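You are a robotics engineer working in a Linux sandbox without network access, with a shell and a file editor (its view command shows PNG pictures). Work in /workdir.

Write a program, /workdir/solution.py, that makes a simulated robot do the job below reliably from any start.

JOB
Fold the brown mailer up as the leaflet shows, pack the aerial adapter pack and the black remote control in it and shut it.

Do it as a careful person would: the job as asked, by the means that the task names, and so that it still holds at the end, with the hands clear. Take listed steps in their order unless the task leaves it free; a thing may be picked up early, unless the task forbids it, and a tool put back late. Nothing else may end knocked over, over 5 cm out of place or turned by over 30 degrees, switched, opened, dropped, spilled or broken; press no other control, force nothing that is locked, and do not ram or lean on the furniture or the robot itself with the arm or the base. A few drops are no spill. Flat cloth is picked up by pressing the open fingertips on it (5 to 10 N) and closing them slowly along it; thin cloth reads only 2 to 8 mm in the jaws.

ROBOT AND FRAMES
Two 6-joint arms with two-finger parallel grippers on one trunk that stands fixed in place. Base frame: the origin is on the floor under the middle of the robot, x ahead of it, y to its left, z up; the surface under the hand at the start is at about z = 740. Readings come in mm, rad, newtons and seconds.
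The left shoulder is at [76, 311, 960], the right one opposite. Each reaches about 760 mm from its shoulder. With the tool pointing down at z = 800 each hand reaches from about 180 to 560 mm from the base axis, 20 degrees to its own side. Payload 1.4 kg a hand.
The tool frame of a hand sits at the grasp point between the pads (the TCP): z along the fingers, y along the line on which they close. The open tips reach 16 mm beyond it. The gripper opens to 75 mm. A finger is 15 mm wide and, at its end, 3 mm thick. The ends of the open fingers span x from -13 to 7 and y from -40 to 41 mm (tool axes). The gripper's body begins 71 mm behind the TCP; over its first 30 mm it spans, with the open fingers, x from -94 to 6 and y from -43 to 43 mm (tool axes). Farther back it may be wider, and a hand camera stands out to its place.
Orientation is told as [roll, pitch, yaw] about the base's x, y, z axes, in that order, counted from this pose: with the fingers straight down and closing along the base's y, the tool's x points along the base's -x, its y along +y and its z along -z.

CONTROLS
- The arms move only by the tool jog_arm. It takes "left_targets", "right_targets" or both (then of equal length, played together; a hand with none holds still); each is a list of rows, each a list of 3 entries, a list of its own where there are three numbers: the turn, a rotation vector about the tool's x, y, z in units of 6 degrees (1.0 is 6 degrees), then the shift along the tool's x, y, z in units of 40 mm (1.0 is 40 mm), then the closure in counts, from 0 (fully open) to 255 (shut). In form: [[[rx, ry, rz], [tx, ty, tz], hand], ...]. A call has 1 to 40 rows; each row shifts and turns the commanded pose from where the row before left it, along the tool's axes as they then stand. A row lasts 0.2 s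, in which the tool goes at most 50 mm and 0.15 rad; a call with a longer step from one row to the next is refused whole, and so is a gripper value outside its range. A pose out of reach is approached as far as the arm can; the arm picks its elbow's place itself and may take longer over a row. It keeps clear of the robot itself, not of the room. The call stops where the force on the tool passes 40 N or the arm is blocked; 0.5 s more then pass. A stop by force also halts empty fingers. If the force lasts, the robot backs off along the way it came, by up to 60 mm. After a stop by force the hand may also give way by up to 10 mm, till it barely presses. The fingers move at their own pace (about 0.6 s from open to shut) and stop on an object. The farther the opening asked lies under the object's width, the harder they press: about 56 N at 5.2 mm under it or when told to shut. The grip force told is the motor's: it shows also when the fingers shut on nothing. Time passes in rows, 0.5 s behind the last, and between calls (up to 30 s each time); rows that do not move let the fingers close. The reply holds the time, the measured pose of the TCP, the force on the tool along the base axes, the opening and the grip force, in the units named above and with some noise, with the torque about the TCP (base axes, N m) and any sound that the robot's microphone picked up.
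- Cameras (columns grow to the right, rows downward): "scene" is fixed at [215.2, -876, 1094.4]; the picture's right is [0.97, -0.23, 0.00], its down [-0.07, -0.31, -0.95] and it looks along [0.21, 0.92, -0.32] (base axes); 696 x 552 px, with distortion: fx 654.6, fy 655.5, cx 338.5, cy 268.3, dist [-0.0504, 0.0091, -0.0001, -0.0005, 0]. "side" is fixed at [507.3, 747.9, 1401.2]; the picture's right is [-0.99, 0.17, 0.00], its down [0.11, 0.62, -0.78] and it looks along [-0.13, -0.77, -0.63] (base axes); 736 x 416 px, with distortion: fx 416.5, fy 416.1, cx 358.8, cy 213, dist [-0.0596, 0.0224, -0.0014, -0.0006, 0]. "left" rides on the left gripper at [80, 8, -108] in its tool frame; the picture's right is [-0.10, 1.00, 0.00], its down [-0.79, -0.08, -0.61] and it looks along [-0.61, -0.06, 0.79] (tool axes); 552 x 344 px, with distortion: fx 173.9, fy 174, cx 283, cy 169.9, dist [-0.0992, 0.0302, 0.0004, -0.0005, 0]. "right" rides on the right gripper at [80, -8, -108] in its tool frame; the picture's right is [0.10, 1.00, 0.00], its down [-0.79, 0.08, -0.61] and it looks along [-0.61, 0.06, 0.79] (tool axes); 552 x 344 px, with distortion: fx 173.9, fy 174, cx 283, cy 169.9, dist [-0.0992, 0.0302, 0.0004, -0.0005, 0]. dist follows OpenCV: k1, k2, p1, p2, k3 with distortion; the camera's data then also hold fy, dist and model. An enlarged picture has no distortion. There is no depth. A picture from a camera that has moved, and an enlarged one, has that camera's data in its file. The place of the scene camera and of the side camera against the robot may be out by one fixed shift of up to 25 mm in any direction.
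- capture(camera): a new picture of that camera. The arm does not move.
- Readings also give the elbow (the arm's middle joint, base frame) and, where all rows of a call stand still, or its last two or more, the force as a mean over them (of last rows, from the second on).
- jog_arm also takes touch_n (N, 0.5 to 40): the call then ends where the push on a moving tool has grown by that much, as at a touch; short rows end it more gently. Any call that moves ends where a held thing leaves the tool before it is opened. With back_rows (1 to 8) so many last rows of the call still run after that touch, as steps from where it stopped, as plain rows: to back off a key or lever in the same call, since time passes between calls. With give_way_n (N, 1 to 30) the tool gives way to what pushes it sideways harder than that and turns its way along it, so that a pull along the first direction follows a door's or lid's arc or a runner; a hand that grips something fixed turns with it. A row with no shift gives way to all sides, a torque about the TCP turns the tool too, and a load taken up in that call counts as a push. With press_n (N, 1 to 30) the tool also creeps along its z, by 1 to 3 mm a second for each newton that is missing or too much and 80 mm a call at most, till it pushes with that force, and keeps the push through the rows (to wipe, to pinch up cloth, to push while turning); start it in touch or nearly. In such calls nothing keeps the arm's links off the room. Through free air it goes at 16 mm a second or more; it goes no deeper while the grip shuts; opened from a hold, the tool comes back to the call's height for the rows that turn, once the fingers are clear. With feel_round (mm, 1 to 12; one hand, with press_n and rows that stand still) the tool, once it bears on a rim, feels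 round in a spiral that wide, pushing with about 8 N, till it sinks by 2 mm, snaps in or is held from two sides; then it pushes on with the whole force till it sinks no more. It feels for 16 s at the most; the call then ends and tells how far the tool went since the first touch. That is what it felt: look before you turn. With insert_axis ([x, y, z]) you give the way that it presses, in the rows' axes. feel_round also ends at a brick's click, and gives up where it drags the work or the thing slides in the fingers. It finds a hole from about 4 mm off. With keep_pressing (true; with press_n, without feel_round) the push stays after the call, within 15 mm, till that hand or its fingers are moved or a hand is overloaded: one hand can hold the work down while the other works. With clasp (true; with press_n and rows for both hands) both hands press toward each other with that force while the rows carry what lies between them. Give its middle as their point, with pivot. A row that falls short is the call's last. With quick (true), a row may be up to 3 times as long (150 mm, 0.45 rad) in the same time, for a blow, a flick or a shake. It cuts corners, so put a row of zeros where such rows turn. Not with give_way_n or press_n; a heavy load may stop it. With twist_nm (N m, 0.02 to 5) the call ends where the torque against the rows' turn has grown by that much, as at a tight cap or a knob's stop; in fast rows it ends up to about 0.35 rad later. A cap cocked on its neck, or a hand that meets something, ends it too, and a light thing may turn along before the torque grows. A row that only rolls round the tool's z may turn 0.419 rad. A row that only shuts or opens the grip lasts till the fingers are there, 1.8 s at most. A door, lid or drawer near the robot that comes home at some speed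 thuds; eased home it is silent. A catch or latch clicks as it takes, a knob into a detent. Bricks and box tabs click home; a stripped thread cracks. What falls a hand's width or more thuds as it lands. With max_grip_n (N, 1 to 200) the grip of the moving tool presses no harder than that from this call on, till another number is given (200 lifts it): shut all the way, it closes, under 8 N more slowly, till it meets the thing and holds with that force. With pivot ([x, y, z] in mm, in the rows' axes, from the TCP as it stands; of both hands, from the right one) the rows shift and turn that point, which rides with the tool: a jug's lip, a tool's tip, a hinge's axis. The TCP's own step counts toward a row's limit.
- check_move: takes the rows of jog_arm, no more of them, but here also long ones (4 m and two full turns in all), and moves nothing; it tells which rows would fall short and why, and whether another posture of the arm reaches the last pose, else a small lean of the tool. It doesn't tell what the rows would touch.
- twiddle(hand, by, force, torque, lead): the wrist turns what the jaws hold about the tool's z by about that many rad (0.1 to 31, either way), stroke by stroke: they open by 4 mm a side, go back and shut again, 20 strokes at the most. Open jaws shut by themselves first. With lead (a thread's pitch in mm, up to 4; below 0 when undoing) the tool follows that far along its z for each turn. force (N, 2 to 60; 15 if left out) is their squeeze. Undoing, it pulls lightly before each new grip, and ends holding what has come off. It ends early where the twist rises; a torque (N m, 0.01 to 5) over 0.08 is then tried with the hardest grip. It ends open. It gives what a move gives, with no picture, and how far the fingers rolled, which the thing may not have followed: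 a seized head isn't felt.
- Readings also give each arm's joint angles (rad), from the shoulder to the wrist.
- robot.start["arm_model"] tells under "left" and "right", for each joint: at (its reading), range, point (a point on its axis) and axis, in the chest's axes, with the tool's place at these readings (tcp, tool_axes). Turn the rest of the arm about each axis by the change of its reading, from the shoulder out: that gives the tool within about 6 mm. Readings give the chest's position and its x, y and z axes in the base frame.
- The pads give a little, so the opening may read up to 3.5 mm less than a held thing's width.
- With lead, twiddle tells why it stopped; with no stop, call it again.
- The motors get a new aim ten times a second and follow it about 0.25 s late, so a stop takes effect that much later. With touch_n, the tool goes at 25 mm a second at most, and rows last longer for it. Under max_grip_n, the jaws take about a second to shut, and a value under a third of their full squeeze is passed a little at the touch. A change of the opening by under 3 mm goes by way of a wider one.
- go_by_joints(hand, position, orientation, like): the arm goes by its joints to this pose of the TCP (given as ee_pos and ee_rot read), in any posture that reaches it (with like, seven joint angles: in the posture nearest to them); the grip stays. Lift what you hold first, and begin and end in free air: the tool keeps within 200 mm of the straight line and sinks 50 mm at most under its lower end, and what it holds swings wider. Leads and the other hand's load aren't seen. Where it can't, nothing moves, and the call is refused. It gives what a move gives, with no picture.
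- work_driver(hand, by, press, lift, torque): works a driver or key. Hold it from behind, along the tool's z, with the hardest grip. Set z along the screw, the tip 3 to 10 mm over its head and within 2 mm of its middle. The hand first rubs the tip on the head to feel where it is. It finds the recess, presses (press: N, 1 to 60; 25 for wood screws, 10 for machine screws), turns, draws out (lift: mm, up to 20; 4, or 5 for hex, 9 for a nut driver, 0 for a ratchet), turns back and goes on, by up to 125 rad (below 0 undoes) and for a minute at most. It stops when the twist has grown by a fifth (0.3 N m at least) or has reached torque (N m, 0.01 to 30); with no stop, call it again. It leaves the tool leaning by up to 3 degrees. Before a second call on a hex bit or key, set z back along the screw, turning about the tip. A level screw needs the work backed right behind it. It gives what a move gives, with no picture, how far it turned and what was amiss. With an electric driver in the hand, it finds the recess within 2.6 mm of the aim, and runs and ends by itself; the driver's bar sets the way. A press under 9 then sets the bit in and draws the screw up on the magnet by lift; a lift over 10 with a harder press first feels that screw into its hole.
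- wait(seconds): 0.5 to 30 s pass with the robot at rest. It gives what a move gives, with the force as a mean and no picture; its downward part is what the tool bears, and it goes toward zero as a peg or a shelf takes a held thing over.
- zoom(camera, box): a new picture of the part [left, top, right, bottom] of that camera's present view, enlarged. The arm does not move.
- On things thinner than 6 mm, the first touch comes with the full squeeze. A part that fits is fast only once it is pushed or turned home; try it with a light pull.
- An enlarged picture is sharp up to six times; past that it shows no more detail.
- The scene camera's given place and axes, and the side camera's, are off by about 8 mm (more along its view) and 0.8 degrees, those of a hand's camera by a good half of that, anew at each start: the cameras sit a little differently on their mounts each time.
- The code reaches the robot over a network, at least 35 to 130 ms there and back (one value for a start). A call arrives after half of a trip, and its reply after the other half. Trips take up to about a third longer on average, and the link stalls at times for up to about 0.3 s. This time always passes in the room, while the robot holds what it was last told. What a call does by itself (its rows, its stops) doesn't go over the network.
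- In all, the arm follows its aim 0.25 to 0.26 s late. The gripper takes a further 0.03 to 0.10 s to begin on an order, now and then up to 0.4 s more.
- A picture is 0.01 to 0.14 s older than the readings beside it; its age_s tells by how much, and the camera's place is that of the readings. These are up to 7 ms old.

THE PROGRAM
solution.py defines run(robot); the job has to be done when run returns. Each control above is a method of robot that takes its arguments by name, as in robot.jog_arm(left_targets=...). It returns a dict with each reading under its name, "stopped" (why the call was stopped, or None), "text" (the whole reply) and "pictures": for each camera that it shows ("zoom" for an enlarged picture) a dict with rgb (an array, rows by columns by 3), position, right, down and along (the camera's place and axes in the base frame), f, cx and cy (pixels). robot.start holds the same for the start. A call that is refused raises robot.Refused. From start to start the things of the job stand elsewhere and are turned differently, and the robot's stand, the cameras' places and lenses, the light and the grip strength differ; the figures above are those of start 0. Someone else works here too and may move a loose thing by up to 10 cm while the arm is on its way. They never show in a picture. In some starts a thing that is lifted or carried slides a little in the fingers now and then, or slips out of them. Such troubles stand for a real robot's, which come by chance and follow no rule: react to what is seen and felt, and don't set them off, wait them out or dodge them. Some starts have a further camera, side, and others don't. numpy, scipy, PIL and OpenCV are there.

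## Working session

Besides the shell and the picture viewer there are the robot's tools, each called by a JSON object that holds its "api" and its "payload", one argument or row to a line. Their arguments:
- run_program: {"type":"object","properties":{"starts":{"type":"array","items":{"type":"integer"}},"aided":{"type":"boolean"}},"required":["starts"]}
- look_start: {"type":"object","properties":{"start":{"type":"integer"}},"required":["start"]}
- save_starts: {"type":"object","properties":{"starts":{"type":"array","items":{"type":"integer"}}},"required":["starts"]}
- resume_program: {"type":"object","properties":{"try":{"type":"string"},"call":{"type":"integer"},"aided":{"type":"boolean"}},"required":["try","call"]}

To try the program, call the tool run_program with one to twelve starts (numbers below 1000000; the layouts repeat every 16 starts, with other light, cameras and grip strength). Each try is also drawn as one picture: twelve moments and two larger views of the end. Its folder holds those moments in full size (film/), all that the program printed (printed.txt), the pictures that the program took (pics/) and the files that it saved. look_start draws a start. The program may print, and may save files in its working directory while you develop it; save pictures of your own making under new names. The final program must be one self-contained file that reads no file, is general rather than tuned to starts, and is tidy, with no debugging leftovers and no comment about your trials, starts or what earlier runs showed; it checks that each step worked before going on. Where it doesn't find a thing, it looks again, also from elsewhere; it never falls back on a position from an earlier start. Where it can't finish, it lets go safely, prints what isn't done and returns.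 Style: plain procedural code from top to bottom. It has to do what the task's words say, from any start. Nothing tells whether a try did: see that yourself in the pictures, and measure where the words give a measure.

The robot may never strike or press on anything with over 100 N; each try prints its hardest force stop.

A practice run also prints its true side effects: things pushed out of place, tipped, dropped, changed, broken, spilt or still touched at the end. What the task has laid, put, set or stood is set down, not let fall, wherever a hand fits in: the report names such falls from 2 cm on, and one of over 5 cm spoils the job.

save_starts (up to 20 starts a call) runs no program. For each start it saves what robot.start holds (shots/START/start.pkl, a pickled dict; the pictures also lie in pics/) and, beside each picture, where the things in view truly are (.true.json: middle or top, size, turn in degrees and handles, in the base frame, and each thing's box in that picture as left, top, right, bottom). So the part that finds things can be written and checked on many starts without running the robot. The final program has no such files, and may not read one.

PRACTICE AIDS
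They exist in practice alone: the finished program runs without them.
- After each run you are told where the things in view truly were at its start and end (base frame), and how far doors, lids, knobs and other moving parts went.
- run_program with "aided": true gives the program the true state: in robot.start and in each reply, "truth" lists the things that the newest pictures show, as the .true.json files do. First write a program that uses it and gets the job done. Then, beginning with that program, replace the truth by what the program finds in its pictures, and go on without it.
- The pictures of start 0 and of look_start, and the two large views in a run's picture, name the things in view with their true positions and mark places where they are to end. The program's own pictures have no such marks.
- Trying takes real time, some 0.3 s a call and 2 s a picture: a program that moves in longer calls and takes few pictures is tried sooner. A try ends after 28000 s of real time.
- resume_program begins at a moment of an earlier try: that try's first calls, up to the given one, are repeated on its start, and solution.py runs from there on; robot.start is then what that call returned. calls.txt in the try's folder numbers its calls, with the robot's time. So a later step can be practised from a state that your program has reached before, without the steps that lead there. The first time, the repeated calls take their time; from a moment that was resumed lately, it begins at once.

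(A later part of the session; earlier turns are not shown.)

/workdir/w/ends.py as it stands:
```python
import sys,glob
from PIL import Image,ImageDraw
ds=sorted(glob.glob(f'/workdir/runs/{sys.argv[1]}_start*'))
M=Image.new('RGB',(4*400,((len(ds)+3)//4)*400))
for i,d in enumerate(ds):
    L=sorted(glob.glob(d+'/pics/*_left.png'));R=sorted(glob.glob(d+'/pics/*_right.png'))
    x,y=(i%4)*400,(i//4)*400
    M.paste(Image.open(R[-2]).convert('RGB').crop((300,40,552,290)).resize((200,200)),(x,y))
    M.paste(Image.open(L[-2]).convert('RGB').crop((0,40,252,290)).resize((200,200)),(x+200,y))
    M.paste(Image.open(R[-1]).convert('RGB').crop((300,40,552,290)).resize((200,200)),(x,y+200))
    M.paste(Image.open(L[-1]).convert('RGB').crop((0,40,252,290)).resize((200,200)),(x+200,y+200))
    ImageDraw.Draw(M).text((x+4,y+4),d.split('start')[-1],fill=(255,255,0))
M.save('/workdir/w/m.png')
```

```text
truly, at the start (base frame, mm): brown mailer middle [410.0, -27.0, 741.0], turned -64.0 degrees; aerial adapter pack middle [354.0, -286.0, 750.0], turned -69.0 degrees; brown mailer inside top [413.0, -25.0, 743.0], turned -64.0 degrees; black remote control middle [441.0, 231.0, 749.0], turned 148.0 degrees; brown mailer left inner wall middle [326.0, 149.0, 741.0], turned to 0.0 degrees (shut 90.0, open 0.0); brown mailer right front ear middle [381.0, -168.0, 741.0], turned to -0.0 degrees (shut 90.0, open 0.0); brown mailer left wall top middle [341.0, 118.0, 741.0], turned to 0.0 degrees (shut 90.0, open 0.0)
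truly, at the end (base frame, mm): brown mailer middle [446.0, 37.0, 741.0], turned -87.0 degrees; aerial adapter pack middle [448.0, 9.0, 753.0], turned 3.0 degrees; brown mailer inside top [450.0, 37.0, 743.0], turned -87.0 degrees; black remote control middle [443.0, 73.0, 752.0], turned 93.0 degrees; brown mailer left wall top middle [441.0, 127.0, 805.0], turned to 89.8 degrees (shut 90.0, open 0.0); brown mailer left front ear middle [409.0, 125.0, 772.0], turned to 89.5 degrees (shut 90.0, open 0.0); brown mailer left outer wall middle [441.0, 130.0, 773.0], turned to 89.6 degrees (shut 90.0, open 0.0); brown mailer left inner wall middle [441.0, 123.0, 774.0], turned to 89.5 degrees (shut 90.0, open 0.0); brown mailer left lid wing middle [445.0, 114.0, 780.0], turned to 103.3 degrees (shut 90.0, open 0.0); brown mailer left back ear middle [473.0, 129.0, 772.0], turned to 89.5 degrees (shut 90.0, open 0.0); brown mailer right wall top middle [450.0, -53.0, 805.0], turned to 89.7 degrees (shut 90.0, open 0.0); brown mailer right front ear middle [419.0, -55.0, 772.0], turned to 89.5 degrees (shut 90.0, open 0.0); brown mailer right outer wall middle [451.0, -56.0, 773.0], turned to 89.6 degrees (shut 90.0, open 0.0); brown mailer lid middle [449.0, 37.0, 802.0], turned to 93.8 degrees (shut 90.0, open 0.0); brown mailer right inner wall middle [450.0, -49.0, 774.0], turned to 89.6 degrees (shut 90.0, open 0.0); brown mailer right lid wing middle [453.0, -39.0, 780.0], turned to 103.2 degrees (shut 90.0, open 0.0)
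truly, parts that move: brown mailer left inner wall turns from 90 (shut) to 0 (open) degrees: 0 at the start, -0.1 to 111.3 on the way, 89.5 at the end; brown mailer right front ear turns from 90 (shut) to 0 (open) degrees: -0 at the start, -30.6 to 172 on the way, 89.5 at the end; brown mailer left wall top turns from 90 (shut) to 0 (open) degrees: 0 at the start, -0.1 to 90.9 on the way, 89.8 at the end; brown mailer right inner wall turns from 90 (shut) to 0 (open) degrees: 0 at the start, 0 to 110.8 on the way, 89.6 at the end; brown mailer right wall top turns from 90 (shut) to 0 (open) degrees: 0 at the start, -0.1 to 90.4 on the way, 89.7 at the end; brown mailer left outer wall turns from 90 (shut) to 0 (open) degrees: -0 at the start, -0 to 90.3 on the way, 89.6 at the end; brown mailer right outer wall turns from 90 (shut) to 0 (open) degrees: -0 at the start, -0 to 90.1 on the way, 89.6 at the end; brown mailer left back ear turns from 90 (shut) to 0 (open) degrees: 0 at the start, -71.5 to 172 on the way, 89.5 at the end
The mailer is folded, packed and shut.

start 130: the program ran to its end; ended at 591 s after 268 calls; force stops 0; side effects: none; picture: runs/104_start130/film.png
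truly, at the start (base frame, mm): brown mailer middle [319.0, 28.0, 741.0], turned -71.0 degrees; aerial adapter pack middle [335.0, -336.0, 750.0], turned -42.0 degrees; brown mailer inside top [323.0, 29.0, 743.0], turned -71.0 degrees; black remote control middle [403.0, 321.0, 749.0], turned -102.0 degrees; brown mailer left outer wall middle [278.0, 146.0, 741.0], turned to -0.0 degrees (shut 90.0, open 0.0); brown mailer left back ear middle [363.0, 165.0, 741.0], turned to 0.0 degrees (shut 90.0, open 0.0); brown mailer left wall top middle [267.0, 178.0, 741.0], turned to 0.0 degrees (shut 90.0, open 0.0); brown mailer left front ear middle [200.0, 107.0, 741.0], turned to -0.0 degrees (shut 90.0, open 0.0); brown mailer back wall middle [403.0, 57.0, 741.0], turned to -0.0 degrees (shut 90.0, open 0.0); brown mailer left inner wall middle [255.0, 211.0, 741.0], turned to 0.0 degrees (shut 90.0, open 0.0); brown mailer front wall middle [237.0, -1.0, 741.0], turned to 0.0 degrees (shut 90.0, open 0.0); brown mailer left lid wing middle [450.0, 185.0, 741.0], turned to 0.0 degrees (shut 90.0, open 0.0); brown mailer right front ear middle [276.0, -110.0, 741.0], turned to -0.0 degrees (shut 90.0, open 0.0); brown mailer lid middle [484.0, 85.0, 741.0], turned to -0.0 degrees (shut 90.0, open 0.0); brown mailer right outer wall middle [361.0, -90.0, 741.0], turned to -0.0 degrees (shut 90.0, open 0.0); brown mailer right wall top middle [372.0, -123.0, 741.0], turned to 0.0 degrees (shut 90.0, open 0.0)
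truly, at the end (base frame, mm): brown mailer middle [441.0, 24.0, 741.0], turned -84.0 degrees; brown mailer inside top [445.0, 24.0, 743.0], turned -84.0 degrees; black remote control middle [439.0, 56.0, 752.0], turned -85.0 degrees; brown mailer left wall top middle [432.0, 113.0, 805.0], turned to 89.1 degrees (shut 90.0, open 0.0); brown mailer left front ear middle [400.0, 110.0, 772.0], turned to 89.5 degrees (shut 90.0, open 0.0); brown mailer left outer wall middle [432.0, 117.0, 773.0], turned to 89.6 degrees (shut 90.0, open 0.0); brown mailer left inner wall middle [432.0, 110.0, 774.0], turned to 90.3 degrees (shut 90.0, open 0.0); brown mailer left lid wing middle [435.0, 100.0, 780.0], turned to 103.3 degrees (shut 90.0, open 0.0); brown mailer left back ear middle [463.0, 116.0, 772.0], turned to 89.5 degrees (shut 90.0, open 0.0); brown mailer right wall top middle [449.0, -66.0, 804.0], turned to 90.8 degrees (shut 90.0, open 0.0); brown mailer right front ear middle [417.0, -69.0, 772.0], turned to 89.5 degrees (shut 90.0, open 0.0); brown mailer right outer wall middle [450.0, -69.0, 773.0], turned to 89.6 degrees (shut 90.0, open 0.0); brown mailer right inner wall middle [449.0, -62.0, 773.0], turned to 88.5 degrees (shut 90.0, open 0.0); brown mailer right lid wing middle [450.0, -52.0, 780.0], turned to 103.1 degrees (shut 90.0, open 0.0); brown mailer lid middle [442.0, 24.0, 802.0], turned to 92.2 degrees (shut 90.0, open 0.0); brown mailer right back ear middle [481.0, -63.0, 772.0], turned to 89.5 degrees (shut 90.0, open 0.0)
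truly, parts that move: brown mailer left outer wall turns from 90 (shut) to 0 (open) degrees: -0 at the start, -0 to 90.2 on the way, 89.6 at the end; brown mailer left back ear turns from 90 (shut) to 0 (open) degrees: 0 at the start, -75.1 to 172 on the way, 89.5 at the end; brown mailer left wall top turns from 90 (shut) to 0 (open) degrees: 0 at the start, 0 to 89.9 on the way, 89.1 at the end; brown mailer left front ear turns from 90 (shut) to 0 (open) degrees: -0 at the start, -30.3 to 172 on the way, 89.5 at the end; brown mailer back wall turns from 90 (shut) to 0 (open) degrees: -0 at the start, -0.1 to 160.3 on the way, 90.2 at the end; brown mailer left inner wall turns from 90 (shut) to 0 (open) degrees: 0 at the start, 0 to 104.2 on the way, 90.3 at the end; brown mailer front wall turns from 90 (shut) to 0 (open) degrees: 0 at the start, 0 to 150 on the way, 88.4 at the end; brown mailer left lid wing turns from 90 (shut) to 0 (open) degrees: 0 at the start, 0 to 172 on the way, 103.3 at the end
The mailer is folded, packed and shut.

start 131: the program ran to its end; ended at 621 s after 277 calls; force stops 0; side effects: none; picture: runs/104_start131/film.png
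truly, at the start (base frame, mm): brown mailer middle [461.0, -92.0, 741.0], turned 106.0 degrees; aerial adapter pack middle [422.0, -440.0, 750.0], turned -89.0 degrees; brown mailer inside top [458.0, -93.0, 743.0], turned 106.0 degrees; black remote control middle [381.0, 302.0, 749.0], turned -77.0 degrees; brown mailer right lid wing middle [264.0, -39.0, 741.0], turned to 0.0 degrees (shut 90.0, open 0.0); brown mailer right back ear middle [346.0, -5.0, 741.0], turned to 0.0 degrees (shut 90.0, open 0.0); brown mailer left lid wing middle [322.0, -241.0, 741.0], turned to 0.0 degrees (shut 90.0, open 0.0); brown mailer lid middle [294.0, -140.0, 741.0], turned to -0.0 degrees (shut 90.0, open 0.0); brown mailer left back ear middle [410.0, -226.0, 741.0], turned to 0.0 degrees (shut 90.0, open 0.0); brown mailer back wall middle [377.0, -116.0, 741.0], turned to -0.0 degrees (shut 90.0, open 0.0); brown mailer right inner wall middle [408.0, 95.0, 741.0], turned to 0.0 degrees (shut 90.0, open 0.0); brown mailer right wall top middle [417.0, 62.0, 741.0], turned to 0.0 degrees (shut 90.0, open 0.0); brown mailer right outer wall middle [427.0, 28.0, 741.0], turned to -0.0 degrees (shut 90.0, open 0.0); brown mailer tuck flap middle [214.0, -163.0, 741.0], turned to -0.0 degrees (shut 90.0, open 0.0); brown mailer left outer wall middle [496.0, -212.0, 741.0], turned to -0.0 degrees (shut 90.0, open 0.0); brown mailer left wall top middle [505.0, -246.0, 741.0], turned to 0.0 degrees (shut 90.0, open 0.0)
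truly, at the end (base frame, mm): brown mailer middle [451.0, 43.0, 741.0], turned -84.0 degrees; aerial adapter pack middle [456.0, 14.0, 753.0], turned 7.0 degrees; brown mailer inside top [454.0, 43.0, 743.0], turned -84.0 degrees; black remote control middle [450.0, 77.0, 752.0], turned -85.0 degrees; brown mailer left wall top middle [441.0, 132.0, 805.0], turned to 90.0 degrees (shut 90.0, open 0.0); brown mailer left front ear middle [409.0, 129.0, 772.0], turned to 89.5 degrees (shut 90.0, open 0.0); brown mailer left outer wall middle [440.0, 136.0, 773.0], turned to 89.6 degrees (shut 90.0, open 0.0); brown mailer left inner wall middle [441.0, 129.0, 774.0], turned to 89.4 degrees (shut 90.0, open 0.0); brown mailer left lid wing middle [444.0, 119.0, 780.0], turned to 103.3 degrees (shut 90.0, open 0.0); brown mailer left back ear middle [472.0, 136.0, 771.0], turned to 89.5 degrees (shut 90.0, open 0.0); brown mailer right wall top middle [460.0, -47.0, 805.0], turned to 88.3 degrees (shut 90.0, open 0.0); brown mailer right front ear middle [428.0, -50.0, 772.0], turned to 89.5 degrees (shut 90.0, open 0.0); brown mailer lid middle [452.0, 43.0, 802.0], turned to 91.9 degrees (shut 90.0, open 0.0); brown mailer right outer wall middle [461.0, -50.0, 773.0], turned to 89.6 degrees (shut 90.0, open 0.0); brown mailer right inner wall middle [460.0, -43.0, 774.0], turned to 91.0 degrees (shut 90.0, open 0.0); brown mailer right lid wing middle [461.0, -33.0, 780.0], turned to 103.2 degrees (shut 90.0, open 0.0)
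truly, parts that move: brown mailer right lid wing turns from 90 (shut) to 0 (open) degrees: 0 at the start, -0.1 to 172 on the way, 103.2 at the end; brown mailer right back ear turns from 90 (shut) to 0 (open) degrees: 0 at the start, -77.6 to 172 on the way, 89.5 at the end; brown mailer left lid wing turns from 90 (shut) to 0 (open) degrees: 0 at the start, 0 to 172 on the way, 103.3 at the end; brown mailer lid turns from 90 (shut) to 0 (open) degrees: -0 at the start, -25.2 to 91.9 on the way, 91.9 at the end; brown mailer left back ear turns from 90 (shut) to 0 (open) degrees: 0 at the start, -77.6 to 172 on the way, 89.5 at the end; brown mailer back wall turns from 90 (shut) to 0 (open) degrees: -0 at the start, -0 to 161 on the way, 90.5 at the end; brown mailer right inner wall turns from 90 (shut) to 0 (open) degrees: 0 at the start, 0 to 111.6 on the way, 91 at the end; brown mailer right wall top turns from 90 (shut) to 0 (open) degrees: 0 at the start, -0.2 to 89.4 on the way, 88.3 at the end
The mailer is folded, packed and shut.

start 132: the program ran to its end; ended at 624 s after 288 calls; force stops 0; side effects: none; picture: runs/104_start132/film.png
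truly, at the start (base frame, mm): brown mailer middle [427.0, 4.0, 741.0], turned -137.0 degrees; aerial adapter pack middle [338.0, -267.0, 750.0], turned -152.0 degrees; brown mailer inside top [430.0, 1.0, 743.0], turned -137.0 degrees; black remote control middle [282.0, 410.0, 749.0], turned -28.0 degrees; brown mailer right outer wall middle [336.0, -82.0, 741.0], turned to -0.0 degrees (shut 90.0, open 0.0); brown mailer right wall top middle [311.0, -106.0, 741.0], turned to 0.0 degrees (shut 90.0, open 0.0); brown mailer right inner wall middle [286.0, -129.0, 741.0], turned to 0.0 degrees (shut 90.0, open 0.0); brown mailer right front ear middle [284.0, -12.0, 741.0], turned to -0.0 degrees (shut 90.0, open 0.0); brown mailer front wall middle [367.0, 68.0, 741.0], turned to 0.0 degrees (shut 90.0, open 0.0); brown mailer right back ear middle [403.0, -138.0, 741.0], turned to 0.0 degrees (shut 90.0, open 0.0); brown mailer left front ear middle [452.0, 146.0, 741.0], turned to -0.0 degrees (shut 90.0, open 0.0); brown mailer back wall middle [488.0, -60.0, 741.0], turned to -0.0 degrees (shut 90.0, open 0.0); brown mailer right lid wing middle [471.0, -196.0, 741.0], turned to 0.0 degrees (shut 90.0, open 0.0); brown mailer left outer wall middle [518.0, 89.0, 741.0], turned to -0.0 degrees (shut 90.0, open 0.0); brown mailer lid middle [547.0, -123.0, 741.0], turned to -0.0 degrees (shut 90.0, open 0.0); brown mailer left wall top middle [544.0, 113.0, 741.0], turned to 0.0 degrees (shut 90.0, open 0.0)
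truly, at the end (base frame, mm): brown mailer middle [439.0, 30.0, 741.0], turned -85.0 degrees; aerial adapter pack middle [444.0, 1.0, 753.0], turned -176.0 degrees; brown mailer inside top [443.0, 30.0, 743.0], turned -85.0 degrees; black remote control middle [438.0, 63.0, 752.0], turned -85.0 degrees; brown mailer left wall top middle [431.0, 120.0, 805.0], turned to 90.2 degrees (shut 90.0, open 0.0); brown mailer left front ear middle [399.0, 117.0, 772.0], turned to 89.5 degrees (shut 90.0, open 0.0); brown mailer left outer wall middle [431.0, 123.0, 773.0], turned to 89.6 degrees (shut 90.0, open 0.0); brown mailer left inner wall middle [431.0, 116.0, 774.0], turned to 89.1 degrees (shut 90.0, open 0.0); brown mailer left lid wing middle [435.0, 106.0, 780.0], turned to 103.3 degrees (shut 90.0, open 0.0); brown mailer left back ear middle [463.0, 122.0, 772.0], turned to 89.5 degrees (shut 90.0, open 0.0); brown mailer right wall top middle [447.0, -60.0, 805.0], turned to 89.7 degrees (shut 90.0, open 0.0); brown mailer right front ear middle [415.0, -63.0, 772.0], turned to 89.5 degrees (shut 90.0, open 0.0); brown mailer right outer wall middle [447.0, -63.0, 773.0], turned to 89.6 degrees (shut 90.0, open 0.0); brown mailer right inner wall middle [446.0, -56.0, 774.0], turned to 89.6 degrees (shut 90.0, open 0.0); brown mailer right lid wing middle [448.0, -46.0, 780.0], turned to 103.2 degrees (shut 90.0, open 0.0); brown mailer lid middle [441.0, 30.0, 802.0], turned to 92.8 degrees (shut 90.0, open 0.0)
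truly, parts that move: brown mailer right outer wall turns from 90 (shut) to 0 (open) degrees: -0 at the start, -0 to 90.4 on the way, 89.6 at the end; brown mailer right wall top turns from 90 (shut) to 0 (open) degrees: 0 at the start, -0.1 to 90.6 on the way, 89.7 at the end; brown mailer right inner wall turns from 90 (shut) to 0 (open) degrees: 0 at the start, -0.1 to 111.4 on the way, 89.6 at the end; brown mailer right front ear turns from 90 (shut) to 0 (open) degrees: -0 at the start, -30.8 to 172 on the way, 89.5 at the end; brown mailer front wall turns from 90 (shut) to 0 (open) degrees: 0 at the start, 0 to 150.1 on the way, 89 at the end; brown mailer right back ear turns from 90 (shut) to 0 (open) degrees: 0 at the start, -72.6 to 172 on the way, 89.5 at the end; brown mailer left front ear turns from 90 (shut) to 0 (open) degrees: -0 at the start, -30.8 to 172 on the way, 89.5 at the end; brown mailer back wall turns from 90 (shut) to 0 (open) degrees: -0 at the start, -0 to 159.6 on the way, 89.6 at the end
The mailer is folded, packed and shut.

start 133: the program ran to its end; ended at 594 s after 275 calls; force stops 3, the hardest at 42 N; side effects: none; picture: runs/104_start133/film.png
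truly, at the start (base frame, mm): brown mailer middle [462.0, -77.0, 741.0], turned 151.0 degrees; aerial adapter pack middle [400.0, -526.0, 750.0], turned 163.0 degrees; brown mailer inside top [460.0, -81.0, 743.0], turned 151.0 degrees; black remote control middle [489.0, 159.0, 749.0], turned 107.0 degrees; brown mailer lid middle [377.0, -229.0, 741.0], turned to -0.0 degrees (shut 90.0, open 0.0); brown mailer right lid wing middle [285.0, -178.0, 741.0], turned to 0.0 degrees (shut 90.0, open 0.0); brown mailer tuck flap middle [336.0, -301.0, 741.0], turned to -0.0 degrees (shut 90.0, open 0.0); brown mailer back wall middle [419.0, -154.0, 741.0], turned to -0.0 degrees (shut 90.0, open 0.0); brown mailer right back ear middle [320.0, -96.0, 741.0], turned to 0.0 degrees (shut 90.0, open 0.0); brown mailer left lid wing middle [468.0, -281.0, 741.0], turned to 0.0 degrees (shut 90.0, open 0.0); brown mailer left back ear middle [520.0, -209.0, 741.0], turned to 0.0 degrees (shut 90.0, open 0.0); brown mailer right outer wall middle [353.0, -16.0, 741.0], turned to -0.0 degrees (shut 90.0, open 0.0); brown mailer right wall top middle [323.0, 1.0, 741.0], turned to 0.0 degrees (shut 90.0, open 0.0); brown mailer right inner wall middle [293.0, 18.0, 741.0], turned to 0.0 degrees (shut 90.0, open 0.0); brown mailer left outer wall middle [571.0, -139.0, 741.0], turned to -0.0 degrees (shut 90.0, open 0.0); brown mailer front wall middle [505.0, -1.0, 741.0], turned to 0.0 degrees (shut 90.0, open 0.0)
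truly, at the end (base frame, mm): brown mailer middle [433.0, 35.0, 741.0], turned -83.0 degrees; aerial adapter pack middle [436.0, 5.0, 753.0], turned -171.0 degrees; brown mailer left wall top middle [422.0, 125.0, 805.0], turned to 90.0 degrees (shut 90.0, open 0.0); brown mailer left outer wall middle [422.0, 128.0, 773.0], turned to 89.6 degrees (shut 90.0, open 0.0); brown mailer left front ear middle [390.0, 121.0, 772.0], turned to 89.5 degrees (shut 90.0, open 0.0); brown mailer left inner wall middle [423.0, 121.0, 774.0], turned to 89.4 degrees (shut 90.0, open 0.0); brown mailer left lid wing middle [426.0, 111.0, 780.0], turned to 103.3 degrees (shut 90.0, open 0.0); brown mailer left back ear middle [453.0, 128.0, 771.0], turned to 89.5 degrees (shut 90.0, open 0.0); brown mailer right wall top middle [445.0, -54.0, 805.0], turned to 88.8 degrees (shut 90.0, open 0.0); brown mailer right outer wall middle [445.0, -58.0, 773.0], turned to 89.6 degrees (shut 90.0, open 0.0); brown mailer lid middle [434.0, 35.0, 802.0], turned to 91.8 degrees (shut 90.0, open 0.0); brown mailer right inner wall middle [444.0, -51.0, 774.0], turned to 90.6 degrees (shut 90.0, open 0.0); brown mailer right lid wing middle [444.0, -41.0, 780.0], turned to 103.2 degrees (shut 90.0, open 0.0); brown mailer right back ear middle [475.0, -51.0, 771.0], turned to 89.5 degrees (shut 90.0, open 0.0); brown mailer front wall middle [377.0, 28.0, 773.0], turned to 88.7 degrees (shut 90.0, open 0.0); brown mailer tuck flap middle [380.0, 28.0, 772.0], turned to 87.7 degrees (shut 90.0, open 0.0)
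truly, parts that move: brown mailer lid turns from 90 (shut) to 0 (open) degrees: -0 at the start, -23.5 to 91.9 on the way, 91.8 at the end; brown mailer right lid wing turns from 90 (shut) to 0 (open) degrees: 0 at the start, 0 to 172 on the way, 103.2 at the end; brown mailer tuck flap turns from 90 (shut) to 0 (open) degrees: -0 at the start, -0 to 115.2 on the way, 87.7 at the end; brown mailer back wall turns from 90 (shut) to 0 (open) degrees: -0 at the start, -0 to 160.2 on the way, 90.6 at the end; brown mailer right back ear turns from 90 (shut) to 0 (open) degrees: 0 at the start, -74.9 to 172 on the way, 89.5 at the end; brown mailer left lid wing turns from 90 (shut) to 0 (open) degrees: 0 at the start, 0 to 172 on the way, 103.3 at the end; brown mailer left back ear turns from 90 (shut) to 0 (open) degrees: 0 at the start, -74.9 to 172 on the way, 89.5 at the end; brown mailer right outer wall turns from 90 (shut) to 0 (open) degrees: -0 at the start, -0 to 90 on the way, 89.6 at the end
The mailer is folded, packed and shut.

start 134: the program ran to its end; ended at 611 s after 274 calls; force stops 0; side effects: none; picture: runs/104_start134/film.png
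truly, at the start (base frame, mm): brown mailer middle [345.0, -54.0, 741.0], turned -180.0 degrees; aerial adapter pack middle [312.0, -479.0, 750.0], turned 7.0 degrees; brown mailer inside top [345.0, -58.0, 743.0], turned -180.0 degrees; black remote control middle [257.0, 230.0, 749.0], turned -63.0 degrees; brown mailer right front ear middle [230.0, 32.0, 741.0], turned to -0.0 degrees (shut 90.0, open 0.0); brown mailer front wall middle [344.0, 34.0, 741.0], turned to 0.0 degrees (shut 90.0, open 0.0); brown mailer right outer wall middle [220.0, -55.0, 741.0], turned to -0.0 degrees (shut 90.0, open 0.0); brown mailer right wall top middle [185.0, -55.0, 741.0], turned to -0.0 degrees (shut 90.0, open 0.0); brown mailer lid middle [346.0, -228.0, 741.0], turned to -0.0 degrees (shut 90.0, open 0.0); brown mailer right inner wall middle [151.0, -55.0, 741.0], turned to -0.0 degrees (shut 90.0, open 0.0); brown mailer right lid wing middle [241.0, -229.0, 741.0], turned to 0.0 degrees (shut 90.0, open 0.0); brown mailer back wall middle [346.0, -142.0, 741.0], turned to -0.0 degrees (shut 90.0, open 0.0); brown mailer tuck flap middle [347.0, -311.0, 741.0], turned to -0.0 degrees (shut 90.0, open 0.0); brown mailer right back ear middle [231.0, -141.0, 741.0], turned to 0.0 degrees (shut 90.0, open 0.0); brown mailer left lid wing middle [451.0, -228.0, 741.0], turned to 0.0 degrees (shut 90.0, open 0.0); brown mailer left front ear middle [459.0, 33.0, 741.0], turned to -0.0 degrees (shut 90.0, open 0.0)
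truly, at the end (base frame, mm): brown mailer middle [450.0, 52.0, 741.0], turned -82.0 degrees; aerial adapter pack middle [453.0, 24.0, 753.0], turned 10.0 degrees; brown mailer inside top [454.0, 53.0, 743.0], turned -82.0 degrees; black remote control middle [447.0, 84.0, 752.0], turned -83.0 degrees; brown mailer left wall top middle [438.0, 141.0, 805.0], turned to 89.5 degrees (shut 90.0, open 0.0); brown mailer left front ear middle [406.0, 137.0, 772.0], turned to 89.5 degrees (shut 90.0, open 0.0); brown mailer left outer wall middle [437.0, 145.0, 773.0], turned to 89.6 degrees (shut 90.0, open 0.0); brown mailer left inner wall middle [438.0, 138.0, 774.0], turned to 89.9 degrees (shut 90.0, open 0.0); brown mailer left lid wing middle [441.0, 128.0, 780.0], turned to 103.3 degrees (shut 90.0, open 0.0); brown mailer left back ear middle [469.0, 145.0, 771.0], turned to 89.5 degrees (shut 90.0, open 0.0); brown mailer lid middle [451.0, 52.0, 802.0], turned to 91.7 degrees (shut 90.0, open 0.0); brown mailer right wall top middle [462.0, -37.0, 805.0], turned to 88.6 degrees (shut 90.0, open 0.0); brown mailer front wall middle [393.0, 44.0, 773.0], turned to 89.0 degrees (shut 90.0, open 0.0); brown mailer tuck flap middle [397.0, 45.0, 772.0], turned to 87.8 degrees (shut 90.0, open 0.0); brown mailer right front ear middle [430.0, -42.0, 772.0], turned to 89.5 degrees (shut 90.0, open 0.0); brown mailer right outer wall middle [462.0, -41.0, 773.0], turned to 89.6 degrees (shut 90.0, open 0.0)
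truly, parts that move: brown mailer right front ear turns from 90 (shut) to 0 (open) degrees: -0 at the start, -37.3 to 172 on the way, 89.5 at the end; brown mailer front wall turns from 90 (shut) to 0 (open) degrees: 0 at the start, -0.4 to 152 on the way, 89 at the end; brown mailer right outer wall turns from 90 (shut) to 0 (open) degrees: -0 at the start, -0 to 90.4 on the way, 89.6 at the end; brown mailer right wall top turns from 90 (shut) to 0 (open) degrees: -0 at the start, -0.1 to 89.9 on the way, 88.6 at the end; brown mailer lid turns from 90 (shut) to 0 (open) degrees: -0 at the start, -24.4 to 91.7 on the way, 91.7 at the end; brown mailer right inner wall turns from 90 (shut) to 0 (open) degrees: -0 at the start, -0 to 111.4 on the way, 90.8 at the end; brown mailer right lid wing turns from 90 (shut) to 0 (open) degrees: 0 at the start, -0.2 to 172 on the way, 103.1 at the end; brown mailer back wall turns from 90 (shut) to 0 (open) degrees: -0 at the start, -0 to 160.5 on the way, 90.7 at the end
The mailer is folded, packed and shut.

start 135: the program ran to its end; ended at 672 s after 321 calls; force stops 0; side effects: none; picture: runs/104_start135/film.png
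truly, at the start (base frame, mm): brown mailer middle [383.0, 13.0, 741.0], turned -144.0 degrees; aerial adapter pack middle [301.0, -244.0, 750.0], turned -54.0 degrees; brown mailer inside top [386.0, 10.0, 743.0], turned -144.0 degrees; black remote control middle [293.0, 221.0, 749.0], turned -148.0 degrees; brown mailer right back ear middle [340.0, -124.0, 741.0], turned to 0.0 degrees (shut 90.0, open 0.0); brown mailer right outer wall middle [281.0, -59.0, 741.0], turned to -0.0 degrees (shut 90.0, open 0.0); brown mailer right wall top middle [253.0, -80.0, 741.0], turned to 0.0 degrees (shut 90.0, open 0.0); brown mailer left front ear middle [426.0, 151.0, 741.0], turned to -0.0 degrees (shut 90.0, open 0.0); brown mailer right inner wall middle [225.0, -99.0, 741.0], turned to 0.0 degrees (shut 90.0, open 0.0); brown mailer front wall middle [332.0, 85.0, 741.0], turned to 0.0 degrees (shut 90.0, open 0.0); brown mailer right lid wing middle [399.0, -190.0, 741.0], turned to 0.0 degrees (shut 90.0, open 0.0); brown mailer back wall middle [434.0, -58.0, 741.0], turned to -0.0 degrees (shut 90.0, open 0.0); brown mailer right front ear middle [239.0, 17.0, 741.0], turned to -0.0 degrees (shut 90.0, open 0.0); brown mailer left outer wall middle [485.0, 86.0, 741.0], turned to -0.0 degrees (shut 90.0, open 0.0); brown mailer left wall top middle [513.0, 106.0, 741.0], turned to 0.0 degrees (shut 90.0, open 0.0); brown mailer lid middle [485.0, -129.0, 741.0], turned to -0.0 degrees (shut 90.0, open 0.0)
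truly, at the end (base frame, mm): brown mailer middle [449.0, 38.0, 741.0], turned -84.0 degrees; aerial adapter pack middle [455.0, 9.0, 753.0], turned 7.0 degrees; brown mailer inside top [453.0, 39.0, 743.0], turned -84.0 degrees; black remote control middle [450.0, 71.0, 752.0], turned -85.0 degrees; brown mailer left wall top middle [440.0, 128.0, 805.0], turned to 89.2 degrees (shut 90.0, open 0.0); brown mailer left front ear middle [408.0, 125.0, 772.0], turned to 89.5 degrees (shut 90.0, open 0.0); brown mailer left outer wall middle [440.0, 131.0, 773.0], turned to 89.6 degrees (shut 90.0, open 0.0); brown mailer left inner wall middle [440.0, 124.0, 774.0], turned to 90.1 degrees (shut 90.0, open 0.0); brown mailer left lid wing middle [443.0, 115.0, 780.0], turned to 103.3 degrees (shut 90.0, open 0.0); brown mailer left back ear middle [471.0, 131.0, 772.0], turned to 89.5 degrees (shut 90.0, open 0.0); brown mailer right wall top middle [459.0, -51.0, 805.0], turned to 88.8 degrees (shut 90.0, open 0.0); brown mailer right front ear middle [427.0, -55.0, 772.0], turned to 89.5 degrees (shut 90.0, open 0.0); brown mailer lid middle [451.0, 38.0, 802.0], turned to 92.3 degrees (shut 90.0, open 0.0); brown mailer right outer wall middle [459.0, -55.0, 773.0], turned to 89.6 degrees (shut 90.0, open 0.0); brown mailer right inner wall middle [459.0, -48.0, 774.0], turned to 90.5 degrees (shut 90.0, open 0.0); brown mailer right lid wing middle [460.0, -38.0, 780.0], turned to 103.2 degrees (shut 90.0, open 0.0)
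truly, parts that move: brown mailer right back ear turns from 90 (shut) to 0 (open) degrees: 0 at the start, -73.8 to 172 on the way, 89.5 at the end; brown mailer right outer wall turns from 90 (shut) to 0 (open) degrees: -0 at the start, -0 to 90.3 on the way, 89.6 at the end; brown mailer right wall top turns from 90 (shut) to 0 (open) degrees: 0 at the start, 0 to 90 on the way, 88.8 at the end; brown mailer left front ear turns from 90 (shut) to 0 (open) degrees: -0 at the start, -32.8 to 172 on the way, 89.5 at the end; brown mailer right inner wall turns from 90 (shut) to 0 (open) degrees: 0 at the start, 0 to 111.4 on the way, 90.5 at the end; brown mailer front wall turns from 90 (shut) to 0 (open) degrees: 0 at the start, 0 to 150.7 on the way, 88.6 at the end; brown mailer right lid wing turns from 90 (shut) to 0 (open) degrees: 0 at the start, 0 to 172 on the way, 103.2 at the end; brown mailer back wall turns from 90 (shut) to 0 (open) degrees: -0 at the start, -0 to 159.9 on the way, 90.1 at the end
The mailer is folded, packed and shut.
```

```bash
cd /workdir && python3 w/ends.py 104 && cat runs/104_start125/printed.txt && ls runs/104_start125/pics | tail -30 && ls runs/104_start125/film && cut -c1-260 runs/104_start125/calls.txt | sed -n 150,250p
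```

```text
Stopped, as a side wall does not lock. Not done: roll the side walls, pack the things, shut the lid.
111_right.json
111_right.png
131_left.json
131_left.png
132_right.json
132_right.png
151_left.json
151_left.png
152_right.json
152_right.png
172_left.json
172_left.png
173_right.json
173_right.png
218_left.json
218_left.png
219_right.json
219_right.png
238_left.json
238_left.png
239_right.json
239_right.png
259_left.json
259_left.png
260_right.json
260_right.png
280_left.json
280_left.png
281_right.json
281_right.png
00_0s.png
01_30s.png
02_61s.png
03_85s.png
04_114s.png
05_145s.png
06_191s.png
07_238s.png
08_304s.png
09_361s.png
10_446s.png
11_538s.png
150 330.4 s jog_arm
151 333.2 s jog_arm
152 334.8 s jog_arm
153 337.6 s jog_arm
154 341.7 s jog_arm
155 342.9 s jog_arm
156 347.7 s jog_arm
157 349.6 s jog_arm
158 351.0 s jog_arm
159 351.9 s jog_arm
160 353.8 s jog_arm
161 360.8 s jog_arm
162 363.3 s jog_arm
163 364.3 s jog_arm
164 365.2 s jog_arm
165 366.1 s jog_arm
166 367.1 s jog_arm
167 368.4 s jog_arm
168 369.2 s go_by_joints
169 369.9 s go_by_joints
170 370.7 s jog_arm
171 371.4 s jog_arm
172 378.4 s jog_arm
173 381.0 s jog_arm
174 387.6 s jog_arm
175 390.1 s jog_arm
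176 391.1 s jog_arm
177 393.6 s jog_arm
178 394.4 s jog_arm
179 395.7 s jog_arm
180 398.1 s jog_arm
181 401.7 s jog_arm
182 401.7 s capture
183 401.8 s capture
184 404.6 s jog_arm
185 408.3 s jog_arm
186 409.9 s jog_arm
187 411.4 s jog_arm
188 413.2 s jog_arm
189 416.0 s jog_arm
190 417.9 s jog_arm
191 420.9 s jog_arm
192 423.4 s jog_arm
193 425.0 s jog_arm
194 427.6 s jog_arm
195 431.7 s jog_arm
196 434.1 s jog_arm
197 435.9 s jog_arm
198 437.2 s jog_arm
199 439.6 s jog_arm
200 443.0 s jog_arm
201 443.0 s capture
202 443.1 s capture
203 445.9 s jog_arm
204 449.6 s jog_arm
205 451.2 s jog_arm
206 452.7 s jog_arm
207 454.6 s jog_arm
208 457.4 s jog_arm
209 459.3 s jog_arm
210 462.3 s jog_arm
211 465.0 s jog_arm
212 466.5 s jog_arm
213 469.1 s jog_arm
214 473.3 s jog_arm
215 475.6 s jog_arm
216 477.4 s jog_arm
217 478.6 s jog_arm
218 480.9 s jog_arm
219 484.3 s jog_arm
220 484.3 s capture
221 484.4 s capture
222 487.2 s jog_arm
223 490.9 s jog_arm
224 492.5 s jog_arm
225 494.1 s jog_arm
226 495.8 s jog_arm
227 498.6 s jog_arm
228 500.5 s jog_arm
229 503.6 s jog_arm
230 506.2 s jog_arm
231 507.7 s jog_arm
232 510.3 s jog_arm
233 514.6 s jog_arm
234 517.0 s jog_arm
235 518.8 s jog_arm
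236 520.1 s jog_arm
237 522.5 s jog_arm
238 525.9 s jog_arm
239 525.9 s capture
240 526.0 s capture
241 527.5 s go_by_joints
242 528.2 s go_by_joints
243 529.6 s jog_arm
244 531.1 s jog_arm
245 531.9 s go_by_joints
246 533.5 s jog_arm
247 534.8 s jog_arm
248 536.5 s jog_arm
249 538.1 s jog_arm
```

View /workdir/runs/104_start125/film.png

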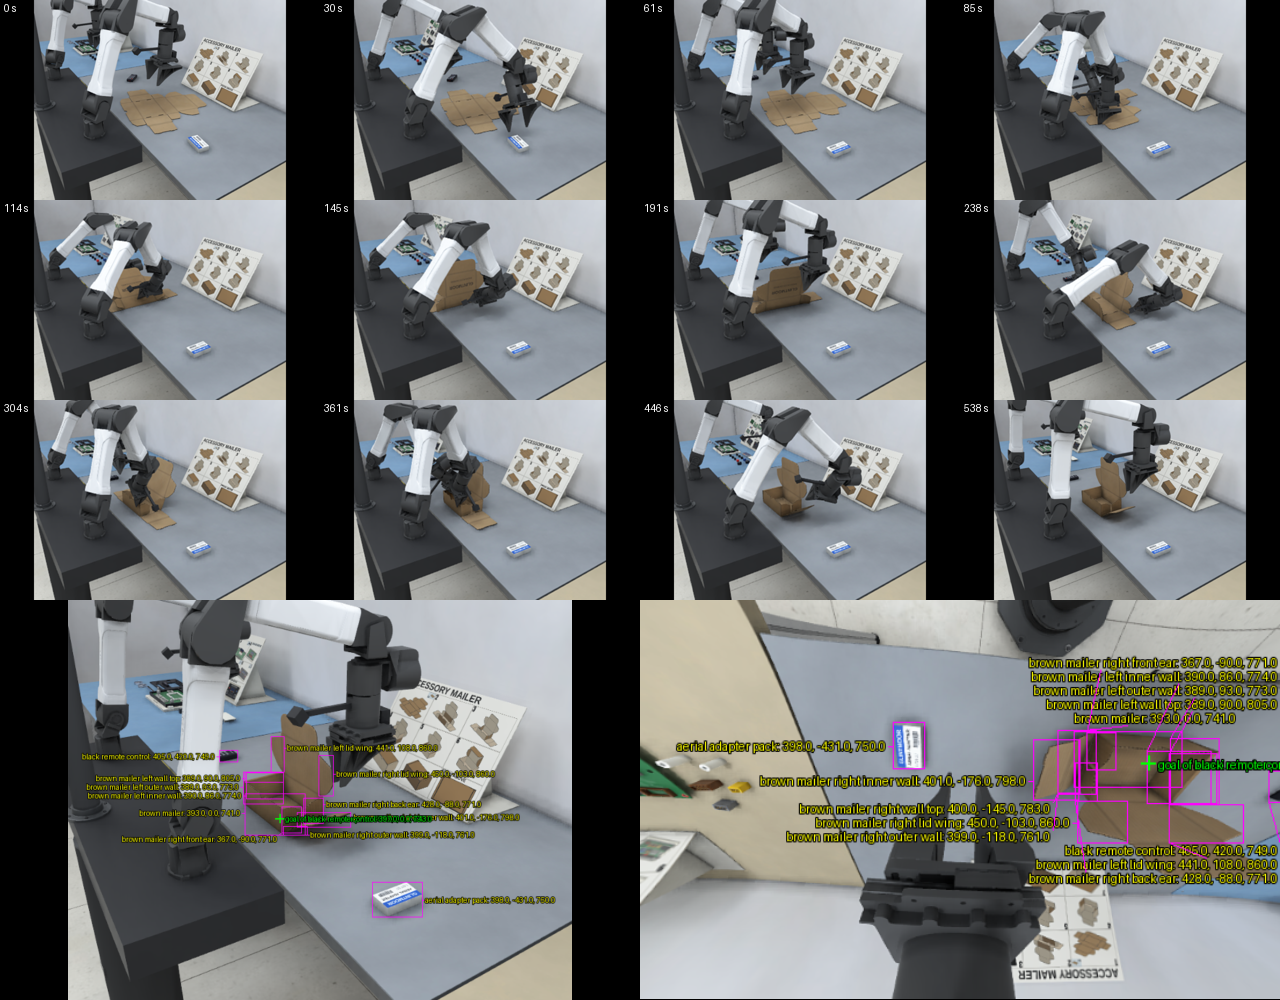

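```bash
cd /workdir && python3 - <<'E'
from PIL import Image
d='runs/104_start125/'
M=Image.new('RGB',(1500,1000))
for i,n in enumerate(['218','238','280']):
    M.paste(Image.open(d+f'pics/{n}_left.png').convert('RGB').crop((0,20,300,320)).resize((500,500),Image.LANCZOS),(i*500,0))
    M.paste(Image.open(d+f'pics/{int(n)+1}_right.png').convert('RGB').crop((252,20,552,320)).resize((500,500),Image.LANCZOS),(i*500,500))
M.save('w/m2.png')
E
cat w/f1.py; cat w/build.sh
```

```text
def main(robot):
    real_run(Counted(robot))
#!/bin/bash
# usage: build.sh main.py   -> solution.py = src/[a-y]_*.py + main
cd /workdir; cat src/[a-y]_*.py "$@" > solution.py; python3 -m py_compile solution.py && echo built
```

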